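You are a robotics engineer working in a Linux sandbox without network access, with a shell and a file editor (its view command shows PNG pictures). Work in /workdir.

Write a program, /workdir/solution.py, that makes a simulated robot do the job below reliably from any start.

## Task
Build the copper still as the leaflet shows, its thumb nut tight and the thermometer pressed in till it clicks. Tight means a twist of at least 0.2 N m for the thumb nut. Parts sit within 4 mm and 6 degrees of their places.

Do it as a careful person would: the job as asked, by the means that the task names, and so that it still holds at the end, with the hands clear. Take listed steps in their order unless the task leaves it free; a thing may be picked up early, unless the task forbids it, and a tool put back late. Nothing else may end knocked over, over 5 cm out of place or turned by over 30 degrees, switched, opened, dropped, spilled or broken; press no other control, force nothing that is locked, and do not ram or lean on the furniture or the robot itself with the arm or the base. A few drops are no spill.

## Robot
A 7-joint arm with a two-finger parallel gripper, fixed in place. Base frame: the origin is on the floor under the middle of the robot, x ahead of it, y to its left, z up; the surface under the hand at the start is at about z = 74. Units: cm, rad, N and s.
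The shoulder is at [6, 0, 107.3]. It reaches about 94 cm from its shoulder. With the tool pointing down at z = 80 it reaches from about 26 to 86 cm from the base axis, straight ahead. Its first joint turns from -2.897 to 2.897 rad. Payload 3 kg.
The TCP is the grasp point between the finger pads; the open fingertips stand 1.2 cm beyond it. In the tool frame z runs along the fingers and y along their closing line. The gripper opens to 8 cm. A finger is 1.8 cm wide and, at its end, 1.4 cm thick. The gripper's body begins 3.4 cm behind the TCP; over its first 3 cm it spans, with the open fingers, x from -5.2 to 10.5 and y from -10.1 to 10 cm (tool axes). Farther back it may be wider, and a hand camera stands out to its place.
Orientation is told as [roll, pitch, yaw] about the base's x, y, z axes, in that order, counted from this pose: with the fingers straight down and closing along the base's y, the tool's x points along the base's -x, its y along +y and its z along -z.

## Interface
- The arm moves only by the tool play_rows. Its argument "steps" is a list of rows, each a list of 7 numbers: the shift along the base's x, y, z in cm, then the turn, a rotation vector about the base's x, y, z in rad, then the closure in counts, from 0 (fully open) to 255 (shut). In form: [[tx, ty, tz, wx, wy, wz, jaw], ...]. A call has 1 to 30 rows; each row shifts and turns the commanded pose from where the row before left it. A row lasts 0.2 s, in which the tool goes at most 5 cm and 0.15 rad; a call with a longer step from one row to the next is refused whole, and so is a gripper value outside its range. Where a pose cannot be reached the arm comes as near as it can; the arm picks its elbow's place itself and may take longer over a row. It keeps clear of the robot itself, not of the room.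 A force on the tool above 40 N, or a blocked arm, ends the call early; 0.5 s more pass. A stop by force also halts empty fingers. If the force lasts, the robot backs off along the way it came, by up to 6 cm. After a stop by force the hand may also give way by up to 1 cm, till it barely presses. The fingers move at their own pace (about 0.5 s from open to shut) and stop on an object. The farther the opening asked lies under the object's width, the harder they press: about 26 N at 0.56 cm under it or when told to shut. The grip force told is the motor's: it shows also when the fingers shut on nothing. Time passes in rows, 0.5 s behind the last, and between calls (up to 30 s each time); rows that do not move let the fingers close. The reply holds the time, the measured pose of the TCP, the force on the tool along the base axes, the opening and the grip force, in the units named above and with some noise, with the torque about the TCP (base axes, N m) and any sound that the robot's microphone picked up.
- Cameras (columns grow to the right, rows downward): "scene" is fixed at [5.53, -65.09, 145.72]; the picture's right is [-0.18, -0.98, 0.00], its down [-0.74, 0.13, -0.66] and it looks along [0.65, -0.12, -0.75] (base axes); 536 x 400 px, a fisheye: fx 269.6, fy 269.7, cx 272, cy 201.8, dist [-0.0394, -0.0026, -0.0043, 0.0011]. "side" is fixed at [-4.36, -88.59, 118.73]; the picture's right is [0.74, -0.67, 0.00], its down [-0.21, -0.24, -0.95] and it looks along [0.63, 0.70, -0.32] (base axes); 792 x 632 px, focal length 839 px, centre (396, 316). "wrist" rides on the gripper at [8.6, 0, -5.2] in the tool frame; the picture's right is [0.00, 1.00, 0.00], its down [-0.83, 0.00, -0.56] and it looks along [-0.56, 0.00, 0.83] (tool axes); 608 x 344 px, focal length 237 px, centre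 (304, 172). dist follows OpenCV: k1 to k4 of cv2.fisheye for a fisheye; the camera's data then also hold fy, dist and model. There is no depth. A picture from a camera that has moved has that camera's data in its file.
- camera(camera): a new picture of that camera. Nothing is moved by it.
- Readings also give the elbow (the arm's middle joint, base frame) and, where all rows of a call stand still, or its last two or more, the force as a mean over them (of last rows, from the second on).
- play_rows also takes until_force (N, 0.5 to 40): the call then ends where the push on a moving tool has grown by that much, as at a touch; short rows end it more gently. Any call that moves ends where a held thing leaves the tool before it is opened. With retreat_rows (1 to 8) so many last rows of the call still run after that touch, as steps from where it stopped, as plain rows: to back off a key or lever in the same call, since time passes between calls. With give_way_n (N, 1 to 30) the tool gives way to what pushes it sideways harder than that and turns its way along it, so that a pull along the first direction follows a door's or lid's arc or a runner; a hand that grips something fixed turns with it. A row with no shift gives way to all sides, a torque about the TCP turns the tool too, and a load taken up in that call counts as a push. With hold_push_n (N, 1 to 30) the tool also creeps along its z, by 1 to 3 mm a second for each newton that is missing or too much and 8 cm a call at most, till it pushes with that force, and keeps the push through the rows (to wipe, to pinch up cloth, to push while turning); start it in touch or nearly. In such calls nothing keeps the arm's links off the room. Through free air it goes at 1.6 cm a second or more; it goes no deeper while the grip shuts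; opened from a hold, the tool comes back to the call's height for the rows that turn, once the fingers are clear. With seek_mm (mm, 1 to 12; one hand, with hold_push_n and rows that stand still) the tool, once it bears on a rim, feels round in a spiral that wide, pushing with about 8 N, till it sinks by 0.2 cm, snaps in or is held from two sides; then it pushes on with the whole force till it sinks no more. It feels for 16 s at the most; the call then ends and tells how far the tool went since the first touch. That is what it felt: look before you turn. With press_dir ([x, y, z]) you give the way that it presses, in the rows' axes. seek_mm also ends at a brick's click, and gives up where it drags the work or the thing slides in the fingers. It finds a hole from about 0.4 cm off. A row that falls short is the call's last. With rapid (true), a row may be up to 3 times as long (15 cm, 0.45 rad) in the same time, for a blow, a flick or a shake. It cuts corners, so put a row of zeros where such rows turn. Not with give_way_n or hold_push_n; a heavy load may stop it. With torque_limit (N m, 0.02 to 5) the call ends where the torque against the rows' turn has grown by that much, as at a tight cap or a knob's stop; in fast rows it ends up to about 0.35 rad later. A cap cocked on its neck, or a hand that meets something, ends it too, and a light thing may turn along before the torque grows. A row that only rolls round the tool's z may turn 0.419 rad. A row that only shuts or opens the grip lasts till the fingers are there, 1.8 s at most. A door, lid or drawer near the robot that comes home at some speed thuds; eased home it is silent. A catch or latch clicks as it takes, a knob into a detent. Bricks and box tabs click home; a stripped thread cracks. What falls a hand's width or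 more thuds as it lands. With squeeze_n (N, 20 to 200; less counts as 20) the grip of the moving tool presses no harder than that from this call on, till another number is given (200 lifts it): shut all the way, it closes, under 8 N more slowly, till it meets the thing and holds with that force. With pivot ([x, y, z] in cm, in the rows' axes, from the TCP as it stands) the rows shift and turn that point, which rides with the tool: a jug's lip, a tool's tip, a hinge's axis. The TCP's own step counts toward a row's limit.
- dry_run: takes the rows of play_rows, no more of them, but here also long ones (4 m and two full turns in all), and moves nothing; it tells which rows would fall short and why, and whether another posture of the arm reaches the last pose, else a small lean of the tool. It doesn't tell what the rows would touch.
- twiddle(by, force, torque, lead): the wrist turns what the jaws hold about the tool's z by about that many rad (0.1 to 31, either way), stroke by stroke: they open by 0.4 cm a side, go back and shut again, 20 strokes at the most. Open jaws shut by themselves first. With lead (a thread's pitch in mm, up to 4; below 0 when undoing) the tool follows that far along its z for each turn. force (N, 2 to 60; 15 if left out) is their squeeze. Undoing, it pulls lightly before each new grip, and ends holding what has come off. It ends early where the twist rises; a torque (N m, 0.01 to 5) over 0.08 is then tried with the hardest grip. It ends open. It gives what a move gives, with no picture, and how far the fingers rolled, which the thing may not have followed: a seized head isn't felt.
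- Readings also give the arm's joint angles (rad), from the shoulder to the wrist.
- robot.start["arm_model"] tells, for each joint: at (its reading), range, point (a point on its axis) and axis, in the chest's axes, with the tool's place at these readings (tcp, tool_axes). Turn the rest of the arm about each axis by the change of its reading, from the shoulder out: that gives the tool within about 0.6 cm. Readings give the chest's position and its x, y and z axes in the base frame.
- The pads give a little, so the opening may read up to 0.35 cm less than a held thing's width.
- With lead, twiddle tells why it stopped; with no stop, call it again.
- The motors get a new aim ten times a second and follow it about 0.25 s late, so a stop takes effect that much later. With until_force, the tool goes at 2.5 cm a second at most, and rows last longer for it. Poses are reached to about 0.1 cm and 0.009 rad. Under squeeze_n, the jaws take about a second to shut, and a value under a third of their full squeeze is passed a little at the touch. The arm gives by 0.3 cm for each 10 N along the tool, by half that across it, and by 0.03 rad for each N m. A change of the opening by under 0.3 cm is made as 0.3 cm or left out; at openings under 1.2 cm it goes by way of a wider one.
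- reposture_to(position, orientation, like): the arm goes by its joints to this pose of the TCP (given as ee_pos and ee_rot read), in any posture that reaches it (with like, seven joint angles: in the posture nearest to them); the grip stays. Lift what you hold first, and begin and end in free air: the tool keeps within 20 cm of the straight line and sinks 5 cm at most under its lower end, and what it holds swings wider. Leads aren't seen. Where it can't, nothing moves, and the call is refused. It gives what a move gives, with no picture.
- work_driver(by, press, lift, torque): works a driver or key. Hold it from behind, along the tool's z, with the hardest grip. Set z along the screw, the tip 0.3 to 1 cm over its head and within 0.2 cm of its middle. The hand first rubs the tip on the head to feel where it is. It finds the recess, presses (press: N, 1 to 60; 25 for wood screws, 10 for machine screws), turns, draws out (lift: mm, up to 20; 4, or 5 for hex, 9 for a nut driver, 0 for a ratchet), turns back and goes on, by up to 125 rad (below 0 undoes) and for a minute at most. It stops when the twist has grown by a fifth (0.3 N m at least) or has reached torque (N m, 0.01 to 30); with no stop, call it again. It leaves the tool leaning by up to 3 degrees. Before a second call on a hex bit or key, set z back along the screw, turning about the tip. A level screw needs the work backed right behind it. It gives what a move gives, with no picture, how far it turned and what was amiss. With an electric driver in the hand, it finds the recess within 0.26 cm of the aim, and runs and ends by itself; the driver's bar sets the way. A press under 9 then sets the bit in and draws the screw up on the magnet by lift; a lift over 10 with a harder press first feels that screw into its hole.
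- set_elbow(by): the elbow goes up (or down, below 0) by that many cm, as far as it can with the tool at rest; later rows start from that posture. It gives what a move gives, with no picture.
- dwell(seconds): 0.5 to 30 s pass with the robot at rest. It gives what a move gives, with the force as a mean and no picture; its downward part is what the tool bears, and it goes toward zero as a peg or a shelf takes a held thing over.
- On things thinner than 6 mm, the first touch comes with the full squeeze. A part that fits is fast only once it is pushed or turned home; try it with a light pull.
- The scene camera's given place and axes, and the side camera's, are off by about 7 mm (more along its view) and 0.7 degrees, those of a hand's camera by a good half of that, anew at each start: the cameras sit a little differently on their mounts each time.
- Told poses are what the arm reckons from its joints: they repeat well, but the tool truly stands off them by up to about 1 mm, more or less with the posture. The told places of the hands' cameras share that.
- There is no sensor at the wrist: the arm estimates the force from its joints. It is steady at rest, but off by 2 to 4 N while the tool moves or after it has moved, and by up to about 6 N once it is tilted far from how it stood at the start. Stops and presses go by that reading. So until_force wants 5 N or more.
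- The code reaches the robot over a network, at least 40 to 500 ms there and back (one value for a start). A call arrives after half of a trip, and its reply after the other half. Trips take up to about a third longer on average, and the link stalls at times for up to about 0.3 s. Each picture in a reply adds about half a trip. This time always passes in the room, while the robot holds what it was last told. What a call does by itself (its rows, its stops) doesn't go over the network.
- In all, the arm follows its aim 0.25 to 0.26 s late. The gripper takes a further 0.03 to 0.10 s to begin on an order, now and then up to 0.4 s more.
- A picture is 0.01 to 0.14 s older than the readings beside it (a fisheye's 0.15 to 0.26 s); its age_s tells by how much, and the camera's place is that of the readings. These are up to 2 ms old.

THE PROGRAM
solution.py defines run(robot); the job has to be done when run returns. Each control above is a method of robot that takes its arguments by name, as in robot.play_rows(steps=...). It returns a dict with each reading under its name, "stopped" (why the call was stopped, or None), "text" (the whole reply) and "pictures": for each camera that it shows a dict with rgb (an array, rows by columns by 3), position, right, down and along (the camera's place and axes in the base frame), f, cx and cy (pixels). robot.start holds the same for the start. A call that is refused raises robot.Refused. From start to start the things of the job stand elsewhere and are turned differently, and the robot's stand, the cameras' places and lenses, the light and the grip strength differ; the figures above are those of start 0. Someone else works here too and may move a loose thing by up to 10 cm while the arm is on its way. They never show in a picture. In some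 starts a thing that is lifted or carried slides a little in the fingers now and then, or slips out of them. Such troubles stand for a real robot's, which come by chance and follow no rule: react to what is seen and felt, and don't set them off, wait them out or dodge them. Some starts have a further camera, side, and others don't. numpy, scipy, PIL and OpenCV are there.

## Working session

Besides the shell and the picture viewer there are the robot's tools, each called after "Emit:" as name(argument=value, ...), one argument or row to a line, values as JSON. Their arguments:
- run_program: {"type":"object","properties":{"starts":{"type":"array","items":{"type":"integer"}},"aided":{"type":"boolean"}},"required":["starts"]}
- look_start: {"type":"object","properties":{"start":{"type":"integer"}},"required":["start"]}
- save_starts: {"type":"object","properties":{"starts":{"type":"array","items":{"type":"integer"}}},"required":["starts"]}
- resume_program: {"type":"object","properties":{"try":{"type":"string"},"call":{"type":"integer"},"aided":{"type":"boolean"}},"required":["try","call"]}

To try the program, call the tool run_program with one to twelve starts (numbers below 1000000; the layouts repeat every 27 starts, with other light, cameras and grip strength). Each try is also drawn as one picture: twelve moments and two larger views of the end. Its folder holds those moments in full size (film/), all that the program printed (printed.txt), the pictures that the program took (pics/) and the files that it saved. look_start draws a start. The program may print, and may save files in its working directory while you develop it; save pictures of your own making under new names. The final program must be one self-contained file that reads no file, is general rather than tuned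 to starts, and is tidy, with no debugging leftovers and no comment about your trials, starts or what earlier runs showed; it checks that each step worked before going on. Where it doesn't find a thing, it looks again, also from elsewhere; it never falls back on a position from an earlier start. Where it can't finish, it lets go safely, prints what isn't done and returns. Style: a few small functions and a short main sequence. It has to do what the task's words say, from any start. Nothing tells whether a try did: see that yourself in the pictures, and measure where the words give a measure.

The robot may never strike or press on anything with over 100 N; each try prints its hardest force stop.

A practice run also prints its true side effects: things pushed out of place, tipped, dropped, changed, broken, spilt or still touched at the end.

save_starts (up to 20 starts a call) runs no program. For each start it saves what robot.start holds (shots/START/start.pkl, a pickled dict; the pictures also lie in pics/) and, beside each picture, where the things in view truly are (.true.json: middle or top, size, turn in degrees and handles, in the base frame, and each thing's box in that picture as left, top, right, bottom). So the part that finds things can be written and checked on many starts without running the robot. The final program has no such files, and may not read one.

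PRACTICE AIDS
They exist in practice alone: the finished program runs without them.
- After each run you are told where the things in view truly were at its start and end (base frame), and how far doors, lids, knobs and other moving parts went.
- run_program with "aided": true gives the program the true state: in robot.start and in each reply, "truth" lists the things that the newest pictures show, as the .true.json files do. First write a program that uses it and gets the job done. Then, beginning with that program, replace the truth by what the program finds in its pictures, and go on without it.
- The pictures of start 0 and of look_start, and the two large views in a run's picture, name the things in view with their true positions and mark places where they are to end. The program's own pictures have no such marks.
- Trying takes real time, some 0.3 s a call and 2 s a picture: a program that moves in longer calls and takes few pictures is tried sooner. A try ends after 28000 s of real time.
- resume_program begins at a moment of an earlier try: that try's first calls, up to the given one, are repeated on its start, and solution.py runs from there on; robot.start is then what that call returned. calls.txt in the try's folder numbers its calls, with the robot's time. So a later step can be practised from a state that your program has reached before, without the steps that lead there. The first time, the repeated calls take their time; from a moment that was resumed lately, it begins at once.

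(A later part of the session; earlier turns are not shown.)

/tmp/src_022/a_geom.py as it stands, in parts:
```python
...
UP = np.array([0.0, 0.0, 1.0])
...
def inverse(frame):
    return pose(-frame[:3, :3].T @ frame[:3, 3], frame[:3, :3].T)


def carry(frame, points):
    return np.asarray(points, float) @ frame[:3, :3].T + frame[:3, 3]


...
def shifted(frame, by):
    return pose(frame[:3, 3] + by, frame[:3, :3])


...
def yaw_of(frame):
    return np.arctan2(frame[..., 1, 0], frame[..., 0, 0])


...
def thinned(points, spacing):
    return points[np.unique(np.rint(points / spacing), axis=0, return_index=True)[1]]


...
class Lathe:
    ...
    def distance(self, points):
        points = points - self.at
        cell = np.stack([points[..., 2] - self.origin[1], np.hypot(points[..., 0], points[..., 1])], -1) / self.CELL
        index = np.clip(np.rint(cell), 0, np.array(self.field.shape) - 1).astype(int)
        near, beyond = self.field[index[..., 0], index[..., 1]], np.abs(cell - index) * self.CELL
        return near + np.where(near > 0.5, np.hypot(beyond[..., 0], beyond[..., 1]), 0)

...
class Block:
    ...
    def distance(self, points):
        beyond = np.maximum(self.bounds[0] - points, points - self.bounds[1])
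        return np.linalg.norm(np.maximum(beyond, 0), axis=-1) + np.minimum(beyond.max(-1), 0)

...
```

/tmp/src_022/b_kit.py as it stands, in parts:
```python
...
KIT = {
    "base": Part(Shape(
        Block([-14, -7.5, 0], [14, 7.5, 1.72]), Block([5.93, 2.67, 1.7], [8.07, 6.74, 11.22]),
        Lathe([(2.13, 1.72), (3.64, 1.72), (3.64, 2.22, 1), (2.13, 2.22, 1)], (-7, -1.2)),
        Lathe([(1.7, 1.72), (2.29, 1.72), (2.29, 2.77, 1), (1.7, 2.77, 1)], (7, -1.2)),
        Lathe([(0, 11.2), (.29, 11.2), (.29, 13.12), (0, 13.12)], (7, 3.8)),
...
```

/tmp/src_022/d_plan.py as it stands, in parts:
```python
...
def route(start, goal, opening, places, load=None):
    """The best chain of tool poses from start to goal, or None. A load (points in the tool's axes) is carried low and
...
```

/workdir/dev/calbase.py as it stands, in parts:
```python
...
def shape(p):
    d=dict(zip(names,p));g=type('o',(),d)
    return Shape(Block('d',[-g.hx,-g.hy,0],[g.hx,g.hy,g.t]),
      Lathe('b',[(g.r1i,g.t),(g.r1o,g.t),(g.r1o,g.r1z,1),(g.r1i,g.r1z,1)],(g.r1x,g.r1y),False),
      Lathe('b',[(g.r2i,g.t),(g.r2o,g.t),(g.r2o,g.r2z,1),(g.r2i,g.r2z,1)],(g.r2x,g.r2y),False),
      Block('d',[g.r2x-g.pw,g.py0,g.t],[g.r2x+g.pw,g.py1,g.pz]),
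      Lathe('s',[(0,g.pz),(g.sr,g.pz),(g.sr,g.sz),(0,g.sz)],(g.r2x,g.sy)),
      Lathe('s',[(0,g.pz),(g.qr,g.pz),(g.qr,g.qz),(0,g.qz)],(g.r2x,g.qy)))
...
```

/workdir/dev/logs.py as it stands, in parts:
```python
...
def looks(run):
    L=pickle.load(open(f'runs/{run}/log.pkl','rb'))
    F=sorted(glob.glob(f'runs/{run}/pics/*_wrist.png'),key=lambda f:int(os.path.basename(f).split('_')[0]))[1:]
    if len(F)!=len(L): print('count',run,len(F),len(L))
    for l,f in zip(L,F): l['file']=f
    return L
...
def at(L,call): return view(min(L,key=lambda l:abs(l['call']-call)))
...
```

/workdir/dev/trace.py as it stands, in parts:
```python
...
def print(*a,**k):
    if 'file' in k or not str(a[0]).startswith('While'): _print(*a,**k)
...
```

```bash
cd /workdir && ls runs/022_start18 runs/022_start18/film; grep -n "bracket" runs/022_start18/trace.txt | cut -c1-260 | head -60
```

```text
runs/022_start18:
calls.txt
film
film.png
log.pkl
pics
printed.txt
solution.py
trace.txt

runs/022_start18/film:
00_0s.png
01_28s.png
02_56s.png
03_113s.png
04_140s.png
05_183s.png
06_232s.png
07_289s.png
08_363s.png
09_481s.png
10_596s.png
11_735s.png
16:  41   63s  26c refine bracket 0.86 [-0.06  0.    0.  ] err [0.13 0.02 0.  ] tilt 0/0 yaw -97/-97.0
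17:  41   63s  26c search bracket 0.86 [ 82.33 -21.68  76.  ] 0 False
93: 372  543s  74c MOVE bracket -> bracket seat
94: 379  558s  77c refine bracket 0.96 [0.07 0.09 0.  ] err [0.2  0.12 0.  ] tilt 0/0 yaw -97/-97.0
95: 383  565s  80c grasp bracket [ 0.   -4.77  0.85] lean 0 [-0.29 74.68 76.85  1.73  0.    0.  ] dq [ 0.18  0.02 -0.25 -0.01  0.25  0.02 -0.12]
96: 390  577s  80c held bracket corr [-0.01  0.16 -0.06] err [0.21 0.1  0.02] tilt 0/0 yaw -97/-97.0 w 1.58
97: 397  585s  80c TROUBLE the bracket slipped out
98: 397  585s  80c LOSE bracket recover
102: 410  609s  81c refine bracket 0.30 [0.54 0.84 0.  ] err [ 14.52 -18.93  -9.1 ] tilt 0/50 yaw -91/-93.0
103: 410  609s  85c refine bracket 0.46 [-0.15  0.81  0.  ] err [  1.75 -14.08  -6.1 ] tilt 90/50 yaw -80/-93.0
104: 410  609s  85c refine bracket 0.32 [ 0.65 -1.39  0.  ] err [  2.55 -16.25  -6.1 ] tilt 90/50 yaw 100/-93.0
105: 410  609s  85c search bracket 0.46 [ 70.54 -15.91  79.4 ] 90 err [  1.75 -14.08  -6.1 ] tilt 90/50 yaw -80/-93.0
106: 421  636s  86c refine bracket 0.24 [0.53 0.47 0.  ] err [ 14.52 -19.3   -9.1 ] tilt 0/50 yaw -95/-93.0
107: 421  636s  88c refine bracket 0.29 [ 0.26 -1.01  0.  ] err [ 0.17 -1.28  0.5 ] tilt 24/50 yaw -89/-93.0
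108: 421  636s  88c refine bracket 0.15 [0.72 1.43 0.  ] err [0.65 1.19 0.5 ] tilt 24/50 yaw 96/-93.0
109: 421  636s  88c search bracket 0.29 [68.69 -3.29 85.64] 24 err [ 0.17 -1.28  0.5 ] tilt 24/50 yaw -89/-93.0
110: 421  636s  88c about bracket 0.28 3 [68.43 -2.28 85.64] err [-0.09 -0.26  0.5 ] tilt 24/50 yaw -93/-93.0 seat [ 0.26 -0.38  0.34]
111: 440  668s  89c refine bracket 0.22 [-0.3  -0.96  0.  ] err [ 13.68 -20.74  -9.1 ] tilt 0/50 yaw -92/-93.0
112: 440  668s 100c refine bracket 0.75 [-0.02  0.01  0.  ] err [-40.72 -17.06 -11.1 ] tilt 180/50 yaw 89/-93.0
113: 440  668s 100c refine bracket 0.72 [-0.  0.  0.] err [-40.71 -17.07 -11.1 ] tilt 180/50 yaw -90/-93.0
114: 440  668s 100c search bracket 0.76 [ 27.7  -18.97  74.8 ] 180 err [-40.7  -17.07 -11.1 ] tilt 180/50 yaw 90/-93.0
116: 452  703s 101c refine bracket 0.47 [0.31 1.19 0.  ] err [ 14.3  -18.58  -9.1 ] tilt 0/50 yaw -104/-93.0
117: 452  703s 102c refine bracket 0.35 [1.07 1.52 0.  ] err [-42.42 -18.62  -6.1 ] tilt 90/50 yaw -13/-93.0
118: 452  703s 102c refine bracket 0.36 [0.89 1.36 0.  ] err [-42.57 -18.79  -6.1 ] tilt 90/50 yaw 173/-93.0
119: 452  703s 102c search bracket 0.36 [ 25.78 -21.09  79.4 ] 90 err [-42.57 -18.79  -6.1 ] tilt 90/50 yaw 173/-93.0
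120: 452  703s 102c about bracket 0.35 3 [ 27.02 -18.79  74.95] err [-41.38 -16.83 -10.95] tilt 171/50 yaw 91/-93.0 seat [-41.14 -16.88 -10.35]
121: 471  735s 103c refine bracket 0.00 False 
122: 471  735s 160c refine bracket 0.95 [0.84 0.36 0.  ] err [45.94 27.62 -6.17] tilt 102/50 yaw -156/-93.0
123: 471  735s 160c refine bracket 0.34 [1.53 1.52 0.  ] err [46.61 28.78 -6.17] tilt 102/50 yaw 25/-93.0
124: 471  735s 160c search bracket 0.95 [114.18  26.08  79.41] 102 err [45.94 27.62 -6.17] tilt 102/50 yaw -156/-93.0
125: 471  735s 160c refine bracket 0.00 False 
148: 471  735s 160c END ['bracket', 'nut', 'jacket', 'coil', 'neck', 'thermometer']
```

```bash
cd /workdir && sed -n 85,104p runs/022_start18/trace.txt | cut -c1-260; sed -n 378,402p runs/022_start18/calls.txt | cut -c1-330; ls runs/022_start18/pics | tail -42 | head -20
```

```text
 330  483s  66c MOVE bottle -> bottle seat
 338  500s  68c refine bottle 0.87 [ 0.09 -0.04  0.  ] err [0.17 0.07 0.05] tilt 0/0
 342  504s  69c grasp bottle [0. 0. 8.] lean 0 [-0.5  71.63 82.   -0.03  0.    0.  ] dq [ 0.34  0.05 -0.43 -0.01  0.37  0.04 -0.2 ]
 349  512s  69c held bottle corr [-0.06 -0.06  0.03] err [ 0.11 -0.01 -0.05] tilt 0/0 w 1.77
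 356  520s  70c hand bottle 0.80 [ 0.    0.01 -0.  ] 0.0 err [ 0.21 -0.03 -0.04] tilt 0/0 w 1.77
 356  520s  70c   slid False err [ 0.13 -0.03 -0.01] tilt 0/0
 360  527s  70c   down True [ 0.01 -0.11 -0.01] [0.3, 0.5, 2.1]
 372  543s  70c about bottle 0.81 3 [65.42 -1.88 75.8 ] err [0.12 0.12 0.05] tilt 0/0 seat [-0.    0.03  0.  ]
 372  543s  74c MOVE bracket -> bracket seat
 379  558s  77c refine bracket 0.96 [0.07 0.09 0.  ] err [0.2  0.12 0.  ] tilt 0/0 yaw -97/-97.0
 383  565s  80c grasp bracket [ 0.   -4.77  0.85] lean 0 [-0.29 74.68 76.85  1.73  0.    0.  ] dq [ 0.18  0.02 -0.25 -0.01  0.25  0.02 -0.12]
 390  577s  80c held bracket corr [-0.01  0.16 -0.06] err [0.21 0.1  0.02] tilt 0/0 yaw -97/-97.0 w 1.58
 397  585s  80c TROUBLE the bracket slipped out
 397  585s  80c LOSE bracket recover
 400  589s  80c recovered
 410  609s  81c DOUBT thermometer err [13.99  5.85  2.1 ] tilt 0/92
 410  609s  81c DOUBT bottle err [-1.28  0.22 -0.25] tilt 0/24
 410  609s  81c refine bracket 0.30 [0.54 0.84 0.  ] err [ 14.52 -18.93  -9.1 ] tilt 0/50 yaw -91/-93.0
 410  609s  85c refine bracket 0.46 [-0.15  0.81  0.  ] err [  1.75 -14.08  -6.1 ] tilt 90/50 yaw -80/-93.0
 410  609s  85c refine bracket 0.32 [ 0.65 -1.39  0.  ] err [  2.55 -16.25  -6.1 ] tilt 90/50 yaw 100/-93.0
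378 558.3 s play_rows
379 558.4 s camera
380 562.3 s play_rows
381 563.1 s play_rows
382 563.9 s play_rows
383 564.8 s play_rows
384 567.8 s play_rows
385 568.6 s play_rows
386 569.4 s play_rows
387 570.2 s play_rows
388 575.8 s play_rows
389 576.6 s play_rows
390 576.7 s camera
391 578.0 s play_rows
392 581.8 s play_rows
393 582.6 s play_rows
394 583.4 s play_rows
395 584.2 s play_rows
396 585.0 s play_rows
397 585.1 s camera
398 586.2 s play_rows
399 587.4 s play_rows
400 588.6 s play_rows
401 595.5 s play_rows
402 599.1 s play_rows
446_wrist.json
446_wrist.png
449_wrist.json
449_wrist.png
452_wrist.json
452_wrist.png
456_wrist.json
456_wrist.png
460_wrist.json
460_wrist.png
464_wrist.json
464_wrist.png
468_wrist.json
468_wrist.png
471_wrist.json
471_wrist.png
474_wrist.json
474_wrist.png
477_wrist.json
477_wrist.png
```

View /workdir/runs/022_start18/film.png

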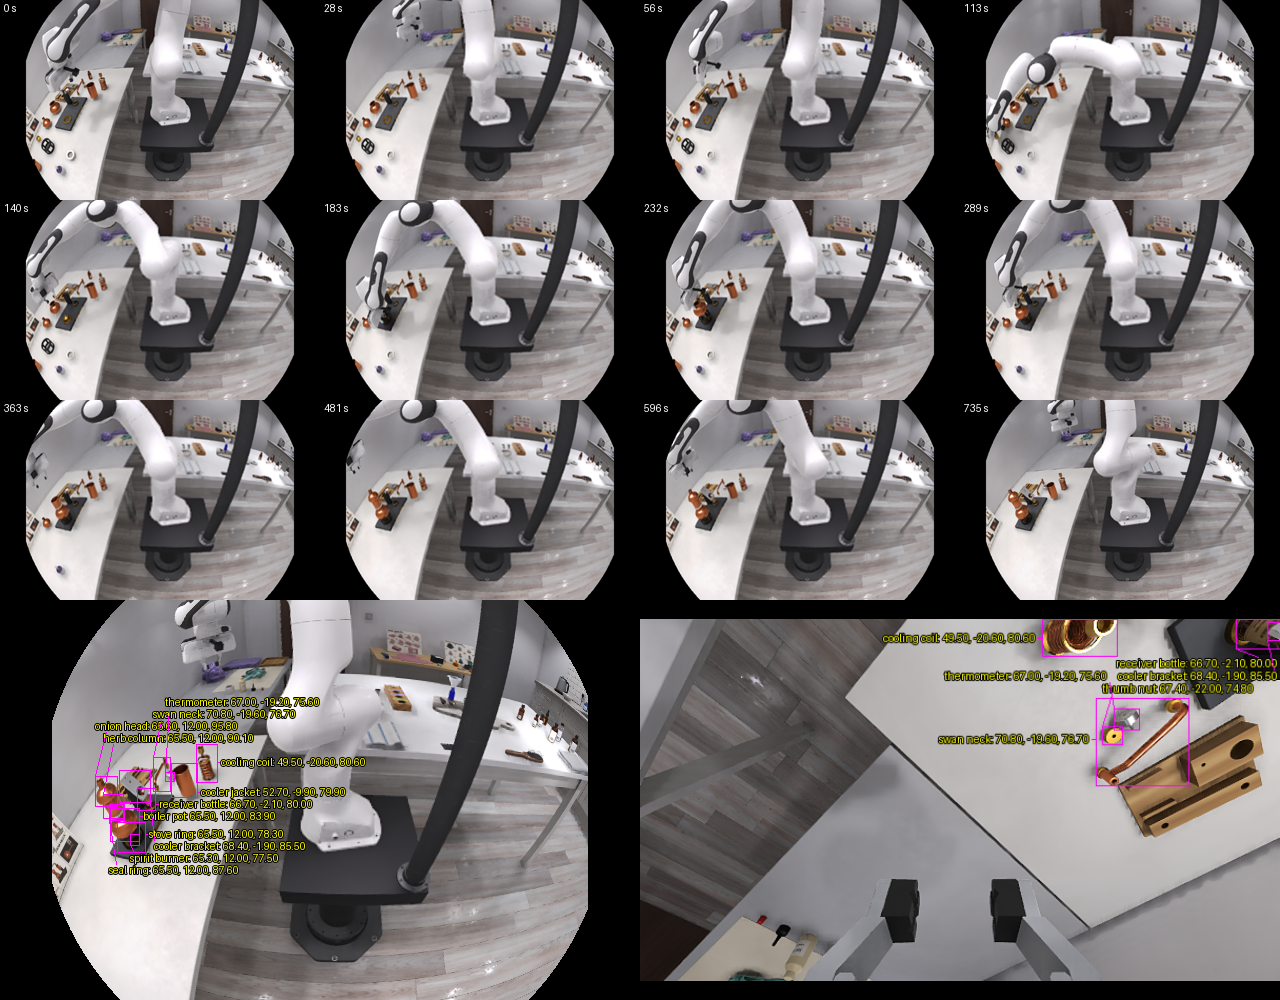

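```bash
cd /workdir && sed -n 1,84p runs/022_start18/trace.txt | cut -c1-200 | grep -v "hand \|slid False\|held " | head -70; cat runs/022_start18/printed.txt | cut -c1-600 | tail -40
```

```text
   4    3s   1c base [67.11  4.75 74.  ] err [ 0.61 -0.25 -0.04] tilt 0/0 yaw -90/-90.0
  41   63s   7c cal [ 0.21 -0.07 -0.18  0.29  0.24  0.06] err [ 0.12  0.1  -0.04] tilt 0/0 yaw -90/-90.0
  41   63s   8c refine board 0.77 [0.   0.02 0.  ] err [0.16 0.08 0.  ] tilt 0/0 yaw -97/-97.0
  41   63s   9c refine board 0.35 [-1.62  0.98  0.  ] err [-1.46  1.04  0.  ] tilt 0/0 yaw 92/-97.0
  41   63s   9c search board 0.77 [ 85.56 -15.52  74.  ] 0 False
  41   63s  16c refine leaflet 0.75 [-0.92  0.35  0.  ] 
  41   63s  16c refine leaflet 0.28 [1.59 0.5  0.  ] 
  41   63s  16c search leaflet 0.75 [93.71 38.9  73.85] 60 False
  41   63s  17c search pot 0.87 [83.91  4.2  74.  ] 0 False
  41   63s  17c refine jacket 0.18 [-0.7  -0.94  0.  ] err [29.33  1.04  1.1 ] tilt 0/0
  41   63s  18c search jacket 0.84 [52.82 -9.82 74.  ] 0 False
  41   63s  21c search stove 0.83 [71.47 34.02 74.  ] 0 False
  41   63s  21c search column 0.82 [75.77 49.6  74.  ] 0 False
  41   63s  24c search coil 0.83 [ 49.55 -20.56  74.  ] 0 False
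  41   63s  26c search head 0.81 [83.54 18.51 74.  ] 0 False
  41   63s  26c refine bracket 0.86 [-0.06  0.    0.  ] err [0.13 0.02 0.  ] tilt 0/0 yaw -97/-97.0
  41   63s  26c search bracket 0.86 [ 82.33 -21.68  76.  ] 0 False
  41   63s  27c refine neck 0.20 [-0.53  0.02  0.  ] err [18.75  3.54  1.65] tilt 0/0 yaw -97/101.0
  41   63s  31c refine neck 0.84 [0.34 0.19 0.  ] err [0.17 0.04 0.  ] tilt 0/0 yaw 101/101.0
  41   63s  31c refine neck 0.61 [0.36 0.17 0.  ] err [0.19 0.02 0.  ] tilt 0/0 yaw -79/101.0
  41   63s  31c search neck 0.84 [ 70.97 -19.56  74.  ] 0 False
  41   63s  33c search bottle 0.89 [ 68.89 -34.09  74.  ] 0 False
  41   63s  35c search basket 0.86 [55.05 44.34 74.  ] 0 False
  41   63s  38c search seal 0.89 [52.09 33.83 74.  ] 0 False
  41   63s  40c search burner 0.63 [86.31 31.5  74.  ] 0 False
  41   63s  40c refine thermometer 0.92 [-0.01 -0.01  0.  ] err [0.09 0.05 0.  ] tilt 0/0
  41   63s  40c search thermometer 0.92 [ 80.99 -13.35  76.2 ] 0 False
  41   63s  42c search nut 0.89 [ 67.56 -21.89  74.  ] 0 False
  41   63s  45c MOVE burner -> burner seat
  48  100s  46c refine burner 0.83 [0.02 0.04 0.  ] err [0.13 0.14 0.16] tilt 0/0
  51  104s  47c grasp burner [-0.41  0.    3.23] lean 24 [ 0.37 85.9  77.22  0.15 -0.   -0.42] dq [-0.24  0.04  0.36 -0.01 -0.5   0.03  0.24]
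  69  126s  47c   down True [0.02 0.01 0.01] [-1.3, 1.8, 2.0]
  81  142s  48c about burner 0.71 3 [65.26 12.12 75.96] err [0.02 0.1  0.32] tilt 2/0 seat [-0.15  0.02  0.16]
  81  142s  49c MOVE stove -> stove seat
  88  153s  50c refine stove 0.87 [-0.    0.02  0.  ] err [0.07 0.15 0.  ] tilt 0/0
  92  157s  50c grasp stove [0.  3.8 4.6] lean 0 [ 0.53 73.72 78.6  -0.01  0.    0.  ] dq [-0.26  0.04  0.35 -0.01 -0.33  0.03  0.17]
 110  183s  51c   down True [ 0.08 -0.03  0.  ] [-0.5, -0.1, 1.9]
 122  199s  52c about stove 0.73 3 [65.62 12.13 75.8 ] err [0.12 0.13 0.  ] tilt 0/0 seat [0.21 0.03 0.  ]
 122  199s  53c MOVE pot -> pot seat
 130  213s  53c refine pot 0.95 [0.04 0.06 0.  ] err [0.15 0.15 0.05] tilt 0/0
 134  217s  53c grasp pot [0.  0.  7.5] lean 0 [ 0.05 78.07 81.5  -0.33  0.    0.  ] dq [-0.04  0.    0.08 -0.   -0.07  0.    0.03]
 152  238s  54c   down True [ 0.03 -0.01  0.04] [-1.5, 2.9, -1.5]
 164  256s  54c about pot 0.88 3 [65.61 12.14 80.21] err [0.09 0.14 0.06] tilt 0/0 seat [-0.01  0.01  0.01]
 164  256s  55c MOVE seal -> seal seat
 171  267s  56c refine seal 0.86 [0.01 0.01 0.  ] err [0.1  0.14 0.  ] tilt 0/0
 175  271s  57c grasp seal [0.   2.3  1.75] lean 0 [ 0.59 56.99 75.75 -0.07  0.    0.  ] dq [-0.29  0.02  0.28 -0.   -0.26  0.02  0.18]
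 193  293s  57c   down True [ 0.03 -0.06  0.03] [-2.9, 2.3, 1.3]
 205  309s  58c about seal 0.86 3 [65.69 12.11 86.93] err [0.09 0.11 0.03] tilt 0/0 seat [ 0.1  -0.03  0.03]
 205  309s  58c MOVE column -> column seat
 212  319s  59c refine column 0.90 [-0.01 -0.05  0.  ] err [0.17 0.15 0.  ] tilt 0/0
 216  323s  59c grasp column [0.   0.   5.86] lean 24 [ 0.62 85.58 79.86 -0.09  0.   -0.42] dq [-0.02  0.    0.03 -0.   -0.06  0.    0.03]
 234  347s  59c   down True [0.07 0.04 0.44] [-0.1, 1.3, 0.9]
 246  363s  60c about column 0.91 3 [65.66 12.05 87.24] err [0.16 0.05 0.14] tilt 0/0 seat [-0.02 -0.05  0.14]
 246  363s  61c MOVE basket -> basket seat
 253  374s  61c refine basket 0.82 [-0.02  0.01  0.  ] err [0.03 0.16 0.  ] tilt 0/0
 257  377s  61c grasp basket [0. 0. 6.] lean 0 [ 0.74 66.11 80.    0.05  0.    0.  ] dq [-0.18  0.01  0.2  -0.   -0.16  0.01  0.1 ]
 276  406s  62c   down True [ 0.04  0.07 -0.01] [1.2, 0.6, 0.6]
 288  422s  62c about basket 0.77 3 [65.66 12.14 88.84] err [0.06 0.13 0.14] tilt 0/0 seat [-0.    0.09  0.14]
 288  422s  63c MOVE head -> head seat
 296  437s  63c refine head 0.89 [ 0.09 -0.03  0.  ] err [0.13 0.09 0.  ] tilt 0/0
 300  441s  64c grasp head [0.   0.   7.31] lean 8 [ 0.23 79.8  81.31 -0.76 -0.   -0.14] dq [ 0.14  0.02 -0.23 -0.    0.21  0.   -0.09]
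 318  466s  64c   down True [-0.02 -0.04  0.02] [0.3, 1.8, 1.7]
 330  483s  65c about head 0.83 3 [65.7  12.06 92.07] err [0.08 0.06 0.17] tilt 0/0 seat [0.04 0.01 0.17]
out(name, rough, views, others)]
             ~~~~~~^^^^^^^^^^^^^^^^^^^^^^^^^^^^^^^^^^^^^^^
  File "solution.py", line 1590, in g
    r=f(*a,**k); after(r,*a,**k); return r
  File "solution.py", line 1211, in search
    frames = candidates(name, ways, views, places, centre, reach, 0.5 if KIT[name].round else 1.0)
  File "solution.py", line 665, in candidates
    layers[level] = np.float32((alike + 0.05) / (shown + 0.1)).reshape(len(axis), -1)
                    ~~~~~~~~~~~~~~~~~~~~~~~~~~~~~~~~~~~~~~~~~~~~~~~~~~^^^^^^^^^^^^^^^
ValueError: cannot reshape array of size 1 into shape (21,newaxis)
```

```bash
cd /workdir && cat > /tmp/a.py <<'E'
import sys;sys.path.insert(0,'/workdir/dev')
from logs import *
L=looks('022_start18')
for l in L:
    T=l['truth']
    print(l['call'],l['by'],{n:(T[n]['centre'],T[n]['tilt'],T[n]['yaw']) for n in ('board','thermometer','neck','jacket') if n in T})
E
export OMP_NUM_THREADS=1 OPENBLAS_NUM_THREADS=1; python /tmp/a.py | cut -c1-260 | grep -v "{}" | head -60; cat dev/base.py
```

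```text
4 ['find_base', 'take_stock'] {'thermometer': ([80.9, -13.4, 77.7], 0, -97.0), 'neck': ([70.8, -19.6, 76.7], 0, 101.0), 'jacket': ([52.7, -9.9, 79.9], 0, -143.0)}
7 ['survey', 'take_stock'] {'thermometer': ([80.9, -13.4, 77.7], 0, -97.0), 'neck': ([70.8, -19.6, 76.7], 0, 101.0), 'jacket': ([52.7, -9.9, 79.9], 0, -143.0)}
10 ['survey', 'take_stock'] {'thermometer': ([80.9, -13.4, 77.7], 0, -97.0), 'neck': ([70.8, -19.6, 76.7], 0, 101.0), 'jacket': ([52.7, -9.9, 79.9], 0, -143.0)}
13 ['survey', 'take_stock'] {'thermometer': ([80.9, -13.4, 77.7], 0, -97.0), 'neck': ([70.8, -19.6, 76.7], 0, 101.0), 'jacket': ([52.7, -9.9, 79.9], 0, -143.0)}
16 ['survey', 'take_stock'] {'thermometer': ([80.9, -13.4, 77.7], 0, -97.0), 'neck': ([70.8, -19.6, 76.7], 0, 101.0), 'jacket': ([52.7, -9.9, 79.9], 0, -143.0)}
19 ['survey', 'take_stock'] {'board': ([85.4, -15.6, 75.7], 0, -97.0), 'thermometer': ([80.9, -13.4, 77.7], 0, -97.0), 'neck': ([70.8, -19.6, 76.7], 0, 101.0), 'jacket': ([52.7, -9.9, 79.9], 0, -143.0)}
22 ['survey', 'take_stock'] {'thermometer': ([80.9, -13.4, 77.7], 0, -97.0), 'neck': ([70.8, -19.6, 76.7], 0, 101.0), 'jacket': ([52.7, -9.9, 79.9], 0, -143.0)}
25 ['calibrate', 'take_stock'] {'board': ([85.4, -15.6, 75.7], 0, -97.0), 'thermometer': ([80.9, -13.4, 77.7], 0, -97.0), 'neck': ([70.8, -19.6, 76.7], 0, 101.0), 'jacket': ([52.7, -9.9, 79.9], 0, -143.0)}
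28 ['calibrate', 'take_stock'] {'board': ([85.4, -15.6, 75.7], 0, -97.0), 'thermometer': ([80.9, -13.4, 77.7], 0, -97.0), 'neck': ([70.8, -19.6, 76.7], 0, 101.0), 'jacket': ([52.7, -9.9, 79.9], 0, -143.0)}
31 ['calibrate', 'take_stock'] {'board': ([85.4, -15.6, 75.7], 0, -97.0), 'thermometer': ([80.9, -13.4, 77.7], 0, -97.0), 'neck': ([70.8, -19.6, 76.7], 0, 101.0), 'jacket': ([52.7, -9.9, 79.9], 0, -143.0)}
34 ['calibrate', 'take_stock'] {'board': ([85.4, -15.6, 75.7], 0, -97.0), 'thermometer': ([80.9, -13.4, 77.7], 0, -97.0), 'neck': ([70.8, -19.6, 76.7], 0, 101.0), 'jacket': ([52.7, -9.9, 79.9], 0, -143.0)}
38 ['calibrate', 'take_stock'] {'board': ([85.4, -15.6, 75.7], 0, -97.0), 'thermometer': ([80.9, -13.4, 77.7], 0, -97.0), 'neck': ([70.8, -19.6, 76.7], 0, 101.0), 'jacket': ([52.7, -9.9, 79.9], 0, -143.0)}
41 ['calibrate', 'take_stock'] {'board': ([85.4, -15.6, 75.7], 0, -97.0), 'thermometer': ([80.9, -13.4, 77.7], 0, -97.0), 'neck': ([70.8, -19.6, 76.7], 0, 101.0), 'jacket': ([52.7, -9.9, 79.9], 0, -143.0)}
48 ['line_up', 'take'] {'thermometer': ([80.9, -13.4, 77.7], 0, -97.0), 'neck': ([70.8, -19.6, 76.7], 0, 101.0), 'jacket': ([52.7, -9.9, 79.9], 0, -143.0)}
58 ['take', 'transfer'] {'thermometer': ([80.9, -13.4, 77.7], 0, -97.0), 'neck': ([70.8, -19.6, 76.7], 0, 101.0), 'jacket': ([52.7, -9.9, 79.9], 0, -143.0)}
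65 ['has_slid', 'hover'] {'board': ([85.4, -15.6, 75.7], 0, -97.0), 'thermometer': ([80.9, -13.4, 77.7], 0, -97.0), 'neck': ([70.8, -19.6, 76.7], 0, 101.0), 'jacket': ([52.7, -9.9, 79.9], 0, -143.0)}
73 ['let_go', 'transfer'] {'board': ([85.4, -15.6, 75.7], 0, -97.0), 'thermometer': ([80.9, -13.4, 77.7], 0, -97.0), 'neck': ([70.8, -19.6, 76.7], 0, 101.0), 'jacket': ([52.7, -9.9, 79.9], 0, -143.0)}
77 ['close_views', 'inspect'] {'board': ([85.4, -15.6, 75.7], 0, -97.0), 'thermometer': ([80.9, -13.4, 77.7], 0, -97.0), 'neck': ([70.8, -19.6, 76.7], 0, 101.0), 'jacket': ([52.7, -9.9, 79.9], 0, -143.0)}
81 ['close_views', 'inspect'] {'board': ([85.4, -15.6, 75.7], 0, -97.0), 'thermometer': ([80.9, -13.4, 77.7], 0, -97.0), 'neck': ([70.8, -19.6, 76.7], 0, 101.0), 'jacket': ([52.7, -9.9, 79.9], 0, -143.0)}
88 ['line_up', 'take'] {'thermometer': ([80.9, -13.4, 77.7], 0, -97.0), 'neck': ([70.8, -19.6, 76.7], 0, 101.0), 'jacket': ([52.7, -9.9, 79.9], 0, -143.0)}
99 ['take', 'transfer'] {'thermometer': ([80.9, -13.4, 77.7], 0, -97.0), 'neck': ([70.8, -19.6, 76.7], 0, 101.0), 'jacket': ([52.7, -9.9, 79.9], 0, -143.0)}
106 ['has_slid', 'hover'] {'board': ([85.4, -15.6, 75.7], 0, -97.0), 'thermometer': ([80.9, -13.4, 77.7], 0, -97.0), 'neck': ([70.8, -19.6, 76.7], 0, 101.0), 'jacket': ([52.7, -9.9, 79.9], 0, -143.0)}
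114 ['let_go', 'transfer'] {'board': ([85.4, -15.6, 75.7], 0, -97.0), 'thermometer': ([80.9, -13.4, 77.7], 0, -97.0), 'neck': ([70.8, -19.6, 76.7], 0, 101.0), 'jacket': ([52.7, -9.9, 79.9], 0, -143.0)}
118 ['close_views', 'inspect'] {'board': ([85.4, -15.6, 75.7], 0, -97.0), 'thermometer': ([80.9, -13.4, 77.7], 0, -97.0), 'neck': ([70.8, -19.6, 76.7], 0, 101.0), 'jacket': ([52.7, -9.9, 79.9], 0, -143.0)}
122 ['close_views', 'inspect'] {'board': ([85.4, -15.6, 75.7], 0, -97.0), 'thermometer': ([80.9, -13.4, 77.7], 0, -97.0), 'neck': ([70.8, -19.6, 76.7], 0, 101.0), 'jacket': ([52.7, -9.9, 79.9], 0, -143.0)}
130 ['line_up', 'take'] {'board': ([85.4, -15.6, 75.7], 0, -97.0), 'thermometer': ([80.9, -13.4, 77.7], 0, -97.0), 'neck': ([70.8, -19.6, 76.7], 0, 101.0), 'jacket': ([52.7, -9.9, 79.9], 0, -143.0)}
141 ['take', 'transfer'] {'board': ([85.4, -15.6, 75.7], 0, -97.0), 'thermometer': ([80.9, -13.4, 77.7], 0, -97.0), 'neck': ([70.8, -19.6, 76.7], 0, 101.0), 'jacket': ([52.7, -9.9, 79.9], 0, -143.0)}
148 ['has_slid', 'hover'] {'board': ([85.4, -15.6, 75.7], 0, -97.0), 'thermometer': ([80.9, -13.4, 77.7], 0, -97.0), 'neck': ([70.8, -19.6, 76.7], 0, 101.0), 'jacket': ([52.7, -9.9, 79.9], 0, -143.0)}
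156 ['let_go', 'transfer'] {'board': ([85.4, -15.6, 75.7], 0, -97.0), 'thermometer': ([80.9, -13.4, 77.7], 0, -97.0), 'neck': ([70.8, -19.6, 76.7], 0, 101.0), 'jacket': ([52.7, -9.9, 79.9], 0, -143.0)}
160 ['close_views', 'inspect'] {'board': ([85.4, -15.6, 75.7], 0, -97.0), 'thermometer': ([80.9, -13.4, 77.7], 0, -97.0), 'neck': ([70.8, -19.6, 76.7], 0, 101.0), 'jacket': ([52.7, -9.9, 79.9], 0, -143.0)}
164 ['close_views', 'inspect'] {'board': ([85.4, -15.6, 75.7], 0, -97.0), 'thermometer': ([80.9, -13.4, 77.7], 0, -97.0), 'neck': ([70.8, -19.6, 76.7], 0, 101.0), 'jacket': ([52.7, -9.9, 79.9], 0, -143.0)}
171 ['line_up', 'take'] {'thermometer': ([80.9, -13.4, 77.7], 0, -97.0), 'neck': ([70.8, -19.6, 76.7], 0, 101.0), 'jacket': ([52.7, -9.9, 79.9], 0, -143.0)}
182 ['take', 'transfer'] {'thermometer': ([80.9, -13.4, 77.7], 0, -97.0), 'neck': ([70.8, -19.6, 76.7], 0, 101.0), 'jacket': ([52.7, -9.9, 79.9], 0, -143.0)}
189 ['has_slid', 'hover'] {'board': ([85.4, -15.6, 75.7], 0, -97.0), 'thermometer': ([80.9, -13.4, 77.7], 0, -97.0), 'neck': ([70.8, -19.6, 76.7], 0, 101.0), 'jacket': ([52.7, -9.9, 79.9], 0, -143.0)}
197 ['let_go', 'transfer'] {'board': ([85.4, -15.6, 75.7], 0, -97.0), 'thermometer': ([80.9, -13.4, 77.7], 0, -97.0), 'neck': ([70.8, -19.6, 76.7], 0, 101.0), 'jacket': ([52.7, -9.9, 79.9], 0, -143.0)}
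201 ['close_views', 'inspect'] {'board': ([85.4, -15.6, 75.7], 0, -97.0), 'thermometer': ([80.9, -13.4, 77.7], 0, -97.0), 'neck': ([70.8, -19.6, 76.7], 0, 101.0), 'jacket': ([52.7, -9.9, 79.9], 0, -143.0)}
205 ['close_views', 'inspect'] {'board': ([85.4, -15.6, 75.7], 0, -97.0), 'thermometer': ([80.9, -13.4, 77.7], 0, -97.0), 'neck': ([70.8, -19.6, 76.7], 0, 101.0), 'jacket': ([52.7, -9.9, 79.9], 0, -143.0)}
212 ['line_up', 'take'] {'thermometer': ([80.9, -13.4, 77.7], 0, -97.0), 'neck': ([70.8, -19.6, 76.7], 0, 101.0), 'jacket': ([52.7, -9.9, 79.9], 0, -143.0)}
223 ['take', 'transfer'] {'thermometer': ([80.9, -13.4, 77.7], 0, -97.0), 'neck': ([70.8, -19.6, 76.7], 0, 101.0), 'jacket': ([52.7, -9.9, 79.9], 0, -143.0)}
230 ['has_slid', 'hover'] {'board': ([85.4, -15.6, 75.7], 0, -97.0), 'thermometer': ([80.9, -13.4, 77.7], 0, -97.0), 'neck': ([70.8, -19.6, 76.7], 0, 101.0), 'jacket': ([52.7, -9.9, 79.9], 0, -143.0)}
238 ['let_go', 'transfer'] {'board': ([85.4, -15.6, 75.7], 0, -97.0), 'thermometer': ([80.9, -13.4, 77.7], 0, -97.0), 'neck': ([70.8, -19.6, 76.7], 0, 101.0), 'jacket': ([52.7, -9.9, 79.9], 0, -143.0)}
242 ['close_views', 'inspect'] {'thermometer': ([80.9, -13.4, 77.7], 0, -97.0), 'neck': ([70.8, -19.6, 76.7], 0, 101.0), 'jacket': ([52.7, -9.9, 79.9], 0, -143.0)}
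246 ['close_views', 'inspect'] {'board': ([85.4, -15.6, 75.7], 0, -97.0), 'thermometer': ([80.9, -13.4, 77.7], 0, -97.0), 'neck': ([70.8, -19.6, 76.7], 0, 101.0), 'jacket': ([52.7, -9.9, 79.9], 0, -143.0)}
253 ['line_up', 'take'] {'thermometer': ([80.9, -13.4, 77.7], 0, -97.0), 'neck': ([70.8, -19.6, 76.7], 0, 101.0), 'jacket': ([52.7, -9.9, 79.9], 0, -143.0)}
264 ['take', 'transfer'] {'thermometer': ([80.9, -13.4, 77.7], 0, -97.0), 'neck': ([70.8, -19.6, 76.7], 0, 101.0), 'jacket': ([52.7, -9.9, 79.9], 0, -143.0)}
271 ['has_slid', 'hover'] {'board': ([85.4, -15.6, 75.7], 0, -97.0), 'thermometer': ([80.9, -13.4, 77.7], 0, -97.0), 'neck': ([70.8, -19.6, 76.7], 0, 101.0), 'jacket': ([52.7, -9.9, 79.9], 0, -143.0)}
280 ['let_go', 'transfer'] {'board': ([85.4, -15.6, 75.7], 0, -97.0), 'thermometer': ([80.9, -13.4, 77.7], 0, -97.0), 'neck': ([70.8, -19.6, 76.7], 0, 101.0), 'jacket': ([52.7, -9.9, 79.9], 0, -143.0)}
284 ['close_views', 'inspect'] {'thermometer': ([80.9, -13.4, 77.7], 0, -97.0), 'neck': ([70.8, -19.6, 76.7], 0, 101.0), 'jacket': ([52.7, -9.9, 79.9], 0, -143.0)}
288 ['close_views', 'inspect'] {'board': ([85.4, -15.6, 75.7], 0, -97.0), 'thermometer': ([80.9, -13.4, 77.7], 0, -97.0), 'neck': ([70.8, -19.6, 76.7], 0, 101.0), 'jacket': ([52.7, -9.9, 79.9], 0, -143.0)}
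296 ['line_up', 'take'] {'thermometer': ([80.9, -13.4, 77.7], 0, -97.0), 'neck': ([70.8, -19.6, 76.7], 0, 101.0), 'jacket': ([52.7, -9.9, 79.9], 0, -143.0)}
307 ['take', 'transfer'] {'thermometer': ([80.9, -13.4, 77.7], 0, -97.0), 'neck': ([70.8, -19.6, 76.7], 0, 101.0), 'jacket': ([52.7, -9.9, 79.9], 0, -143.0)}
314 ['has_slid', 'hover'] {'board': ([85.4, -15.6, 75.7], 0, -97.0), 'thermometer': ([80.9, -13.4, 77.7], 0, -97.0), 'neck': ([70.8, -19.6, 76.7], 0, 101.0), 'jacket': ([52.7, -9.9, 79.9], 0, -143.0)}
322 ['let_go', 'transfer'] {'board': ([85.4, -15.6, 75.7], 0, -97.0), 'thermometer': ([80.9, -13.4, 77.7], 0, -97.0), 'neck': ([70.8, -19.6, 76.7], 0, 101.0), 'jacket': ([52.7, -9.9, 79.9], 0, -143.0)}
326 ['close_views', 'inspect'] {'thermometer': ([80.9, -13.4, 77.7], 0, -97.0), 'neck': ([70.8, -19.6, 76.7], 0, 101.0), 'jacket': ([52.7, -9.9, 79.9], 0, -143.0)}
330 ['close_views', 'inspect'] {'thermometer': ([80.9, -13.4, 77.7], 0, -97.0), 'neck': ([70.8, -19.6, 76.7], 0, 101.0), 'jacket': ([52.7, -9.9, 79.9], 0, -143.0)}
338 ['line_up', 'take'] {'board': ([85.4, -15.6, 75.7], 0, -97.0), 'thermometer': ([80.9, -13.4, 77.7], 0, -97.0), 'neck': ([70.8, -19.6, 76.7], 0, 101.0), 'jacket': ([52.7, -9.9, 79.9], 0, -143.0)}
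349 ['take', 'transfer'] {'board': ([85.4, -15.6, 75.7], 0, -97.0), 'thermometer': ([80.9, -13.4, 77.7], 0, -97.0), 'neck': ([70.8, -19.6, 76.7], 0, 101.0), 'jacket': ([52.7, -9.9, 79.9], 0, -143.0)}
356 ['has_slid', 'hover'] {'board': ([85.4, -15.6, 75.7], 0, -97.0), 'thermometer': ([80.9, -13.4, 77.7], 0, -97.0), 'neck': ([70.8, -19.6, 76.7], 0, 101.0), 'jacket': ([52.7, -9.9, 79.9], 0, -143.0)}
364 ['let_go', 'transfer'] {'board': ([85.4, -15.6, 75.7], 0, -97.0), 'thermometer': ([80.9, -13.4, 77.7], 0, -97.0), 'neck': ([70.8, -19.6, 76.7], 0, 101.0), 'jacket': ([52.7, -9.9, 79.9], 0, -143.0)}
368 ['close_views', 'inspect'] {'board': ([85.4, -15.6, 75.7], 0, -97.0), 'thermometer': ([80.9, -13.4, 77.7], 0, -97.0), 'neck': ([70.8, -19.6, 76.7], 0, 101.0), 'jacket': ([52.7, -9.9, 79.9], 0, -143.0)}
import sys,pickle,glob
sys.path.insert(0,'/workdir/dev')
from mont import mont
def load(*names):
    g={}
    exec('\n'.join(open(f'/workdir/src/{n}').read() for n in names),g)
    return g
```

```bash
cd /workdir && cat > /tmp/a.py <<'E'
import sys;sys.path.insert(0,'/workdir/dev')
from logs import *
L=looks('022_start18')
ims=[]
for c in (379,390,397,403):
    l=min(L,key=lambda l:abs(l['call']-c));T=l['truth']
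    print(l['call'],l['tool'][:3,3],{n:(T[n]['centre'],T[n]['tilt'],T[n]['yaw']) for n in ('bracket','thermometer','bottle') if n in T})
    ims.append(cv2.imread(l['file'])[::-1,::-1])
cv2.imwrite('/tmp/v.png',np.vstack([np.hstack(ims[:2]),np.hstack(ims[2:])]))
l=min(L,key=lambda l:abs(l['call']-390))
P=l['places'];held=inverse(l['tool'])@at(L,379).l['places']['bracket']
pts=carry(held,thinned(KIT['bracket'].shape.cloud,1))
l2=min(L,key=lambda l:abs(l['call']-397))
path=route(shifted(l['tool'],3*UP),l2['tool'],1.58,P,pts)
for t in path:
    c=carry(t@held,KIT['bracket'].shape.cloud)
    print(t[:3,3],'%.0f'%np.degrees(yaw_of(t)),{n:round(float(KIT[n].shape.distance(carry(inverse(P[n]),c)).min()),1) for n in ('thermometer','neck','bottle','base','board')})
E
export OMP_NUM_THREADS=1 OPENBLAS_NUM_THREADS=1; python /tmp/a.py | cut -c1-260
```

```text
379 [ 77.6  -21.07  82.89] {'bracket': ([82.2, -21.7, 76.4], 0, -97.0), 'thermometer': ([80.9, -13.4, 77.7], 0, -97.0), 'bottle': ([65.3, -2.0, 79.7], 0, -64.0)}
390 [ 77.68 -20.98  76.88] {'bracket': ([82.2, -21.7, 76.4], 0, -97.0), 'thermometer': ([80.9, -13.4, 77.7], 0, -97.0), 'bottle': ([65.3, -2.0, 79.7], 0, -64.0)}
397 [63.45 -1.8  89.96] {'bracket': ([68.3, -2.0, 89.3], 1, -90.0), 'thermometer': ([67.0, -19.2, 75.6], 92, -91.0), 'bottle': ([65.3, -2.0, 79.7], 0, -64.0)}
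404 [75.24  5.17 98.8 ] {'bracket': ([68.4, -1.9, 85.5], 50, -93.0), 'thermometer': ([67.0, -19.2, 75.6], 92, -91.0), 'bottle': ([66.7, -2.1, 80.0], 24, -62.0)}
[ 77.68 -20.98  82.38] -97 {'thermometer': 4.8, 'neck': 5.2, 'bottle': 19.1, 'base': 11.7, 'board': 4.8}
[ 76.39 -18.47  84.88] -96 {'thermometer': 5.3, 'neck': 6.4, 'bottle': 16.9, 'base': 11.1, 'board': 6.8}
[ 75.02 -16.05  84.88] -96 {'thermometer': 4.8, 'neck': 6.0, 'bottle': 14.1, 'base': 9.6, 'board': 6.6}
[ 73.57 -13.72  84.88] -95 {'thermometer': 4.8, 'neck': 5.5, 'bottle': 11.3, 'base': 8.4, 'board': 6.6}
[ 72.05 -11.48  84.88] -94 {'thermometer': 4.8, 'neck': 5.3, 'bottle': 8.6, 'base': 6.2, 'board': 6.6}
[70.45 -9.34 87.38] -93 {'thermometer': 7.3, 'neck': 8.0, 'bottle': 6.6, 'base': 4.3, 'board': 9.1}
[68.79 -7.3  89.88] -92 {'thermometer': 10.3, 'neck': 11.0, 'bottle': 6.5, 'base': 3.5, 'board': 11.6}
[67.07 -5.37 92.38] -92 {'thermometer': 13.4, 'neck': 14.0, 'bottle': 8.0, 'base': 4.8, 'board': 14.3}
[65.29 -3.53 92.38] -91 {'thermometer': 14.5, 'neck': 14.8, 'bottle': 7.8, 'base': 4.4, 'board': 14.8}
[63.45 -1.8  92.38] -90 {'thermometer': 16.0, 'neck': 15.8, 'bottle': 7.9, 'base': 4.4, 'board': 15.6}
[63.45 -1.8  89.96] -90 {'thermometer': 14.3, 'neck': 13.8, 'bottle': 5.5, 'base': 1.9, 'board': 13.4}
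```

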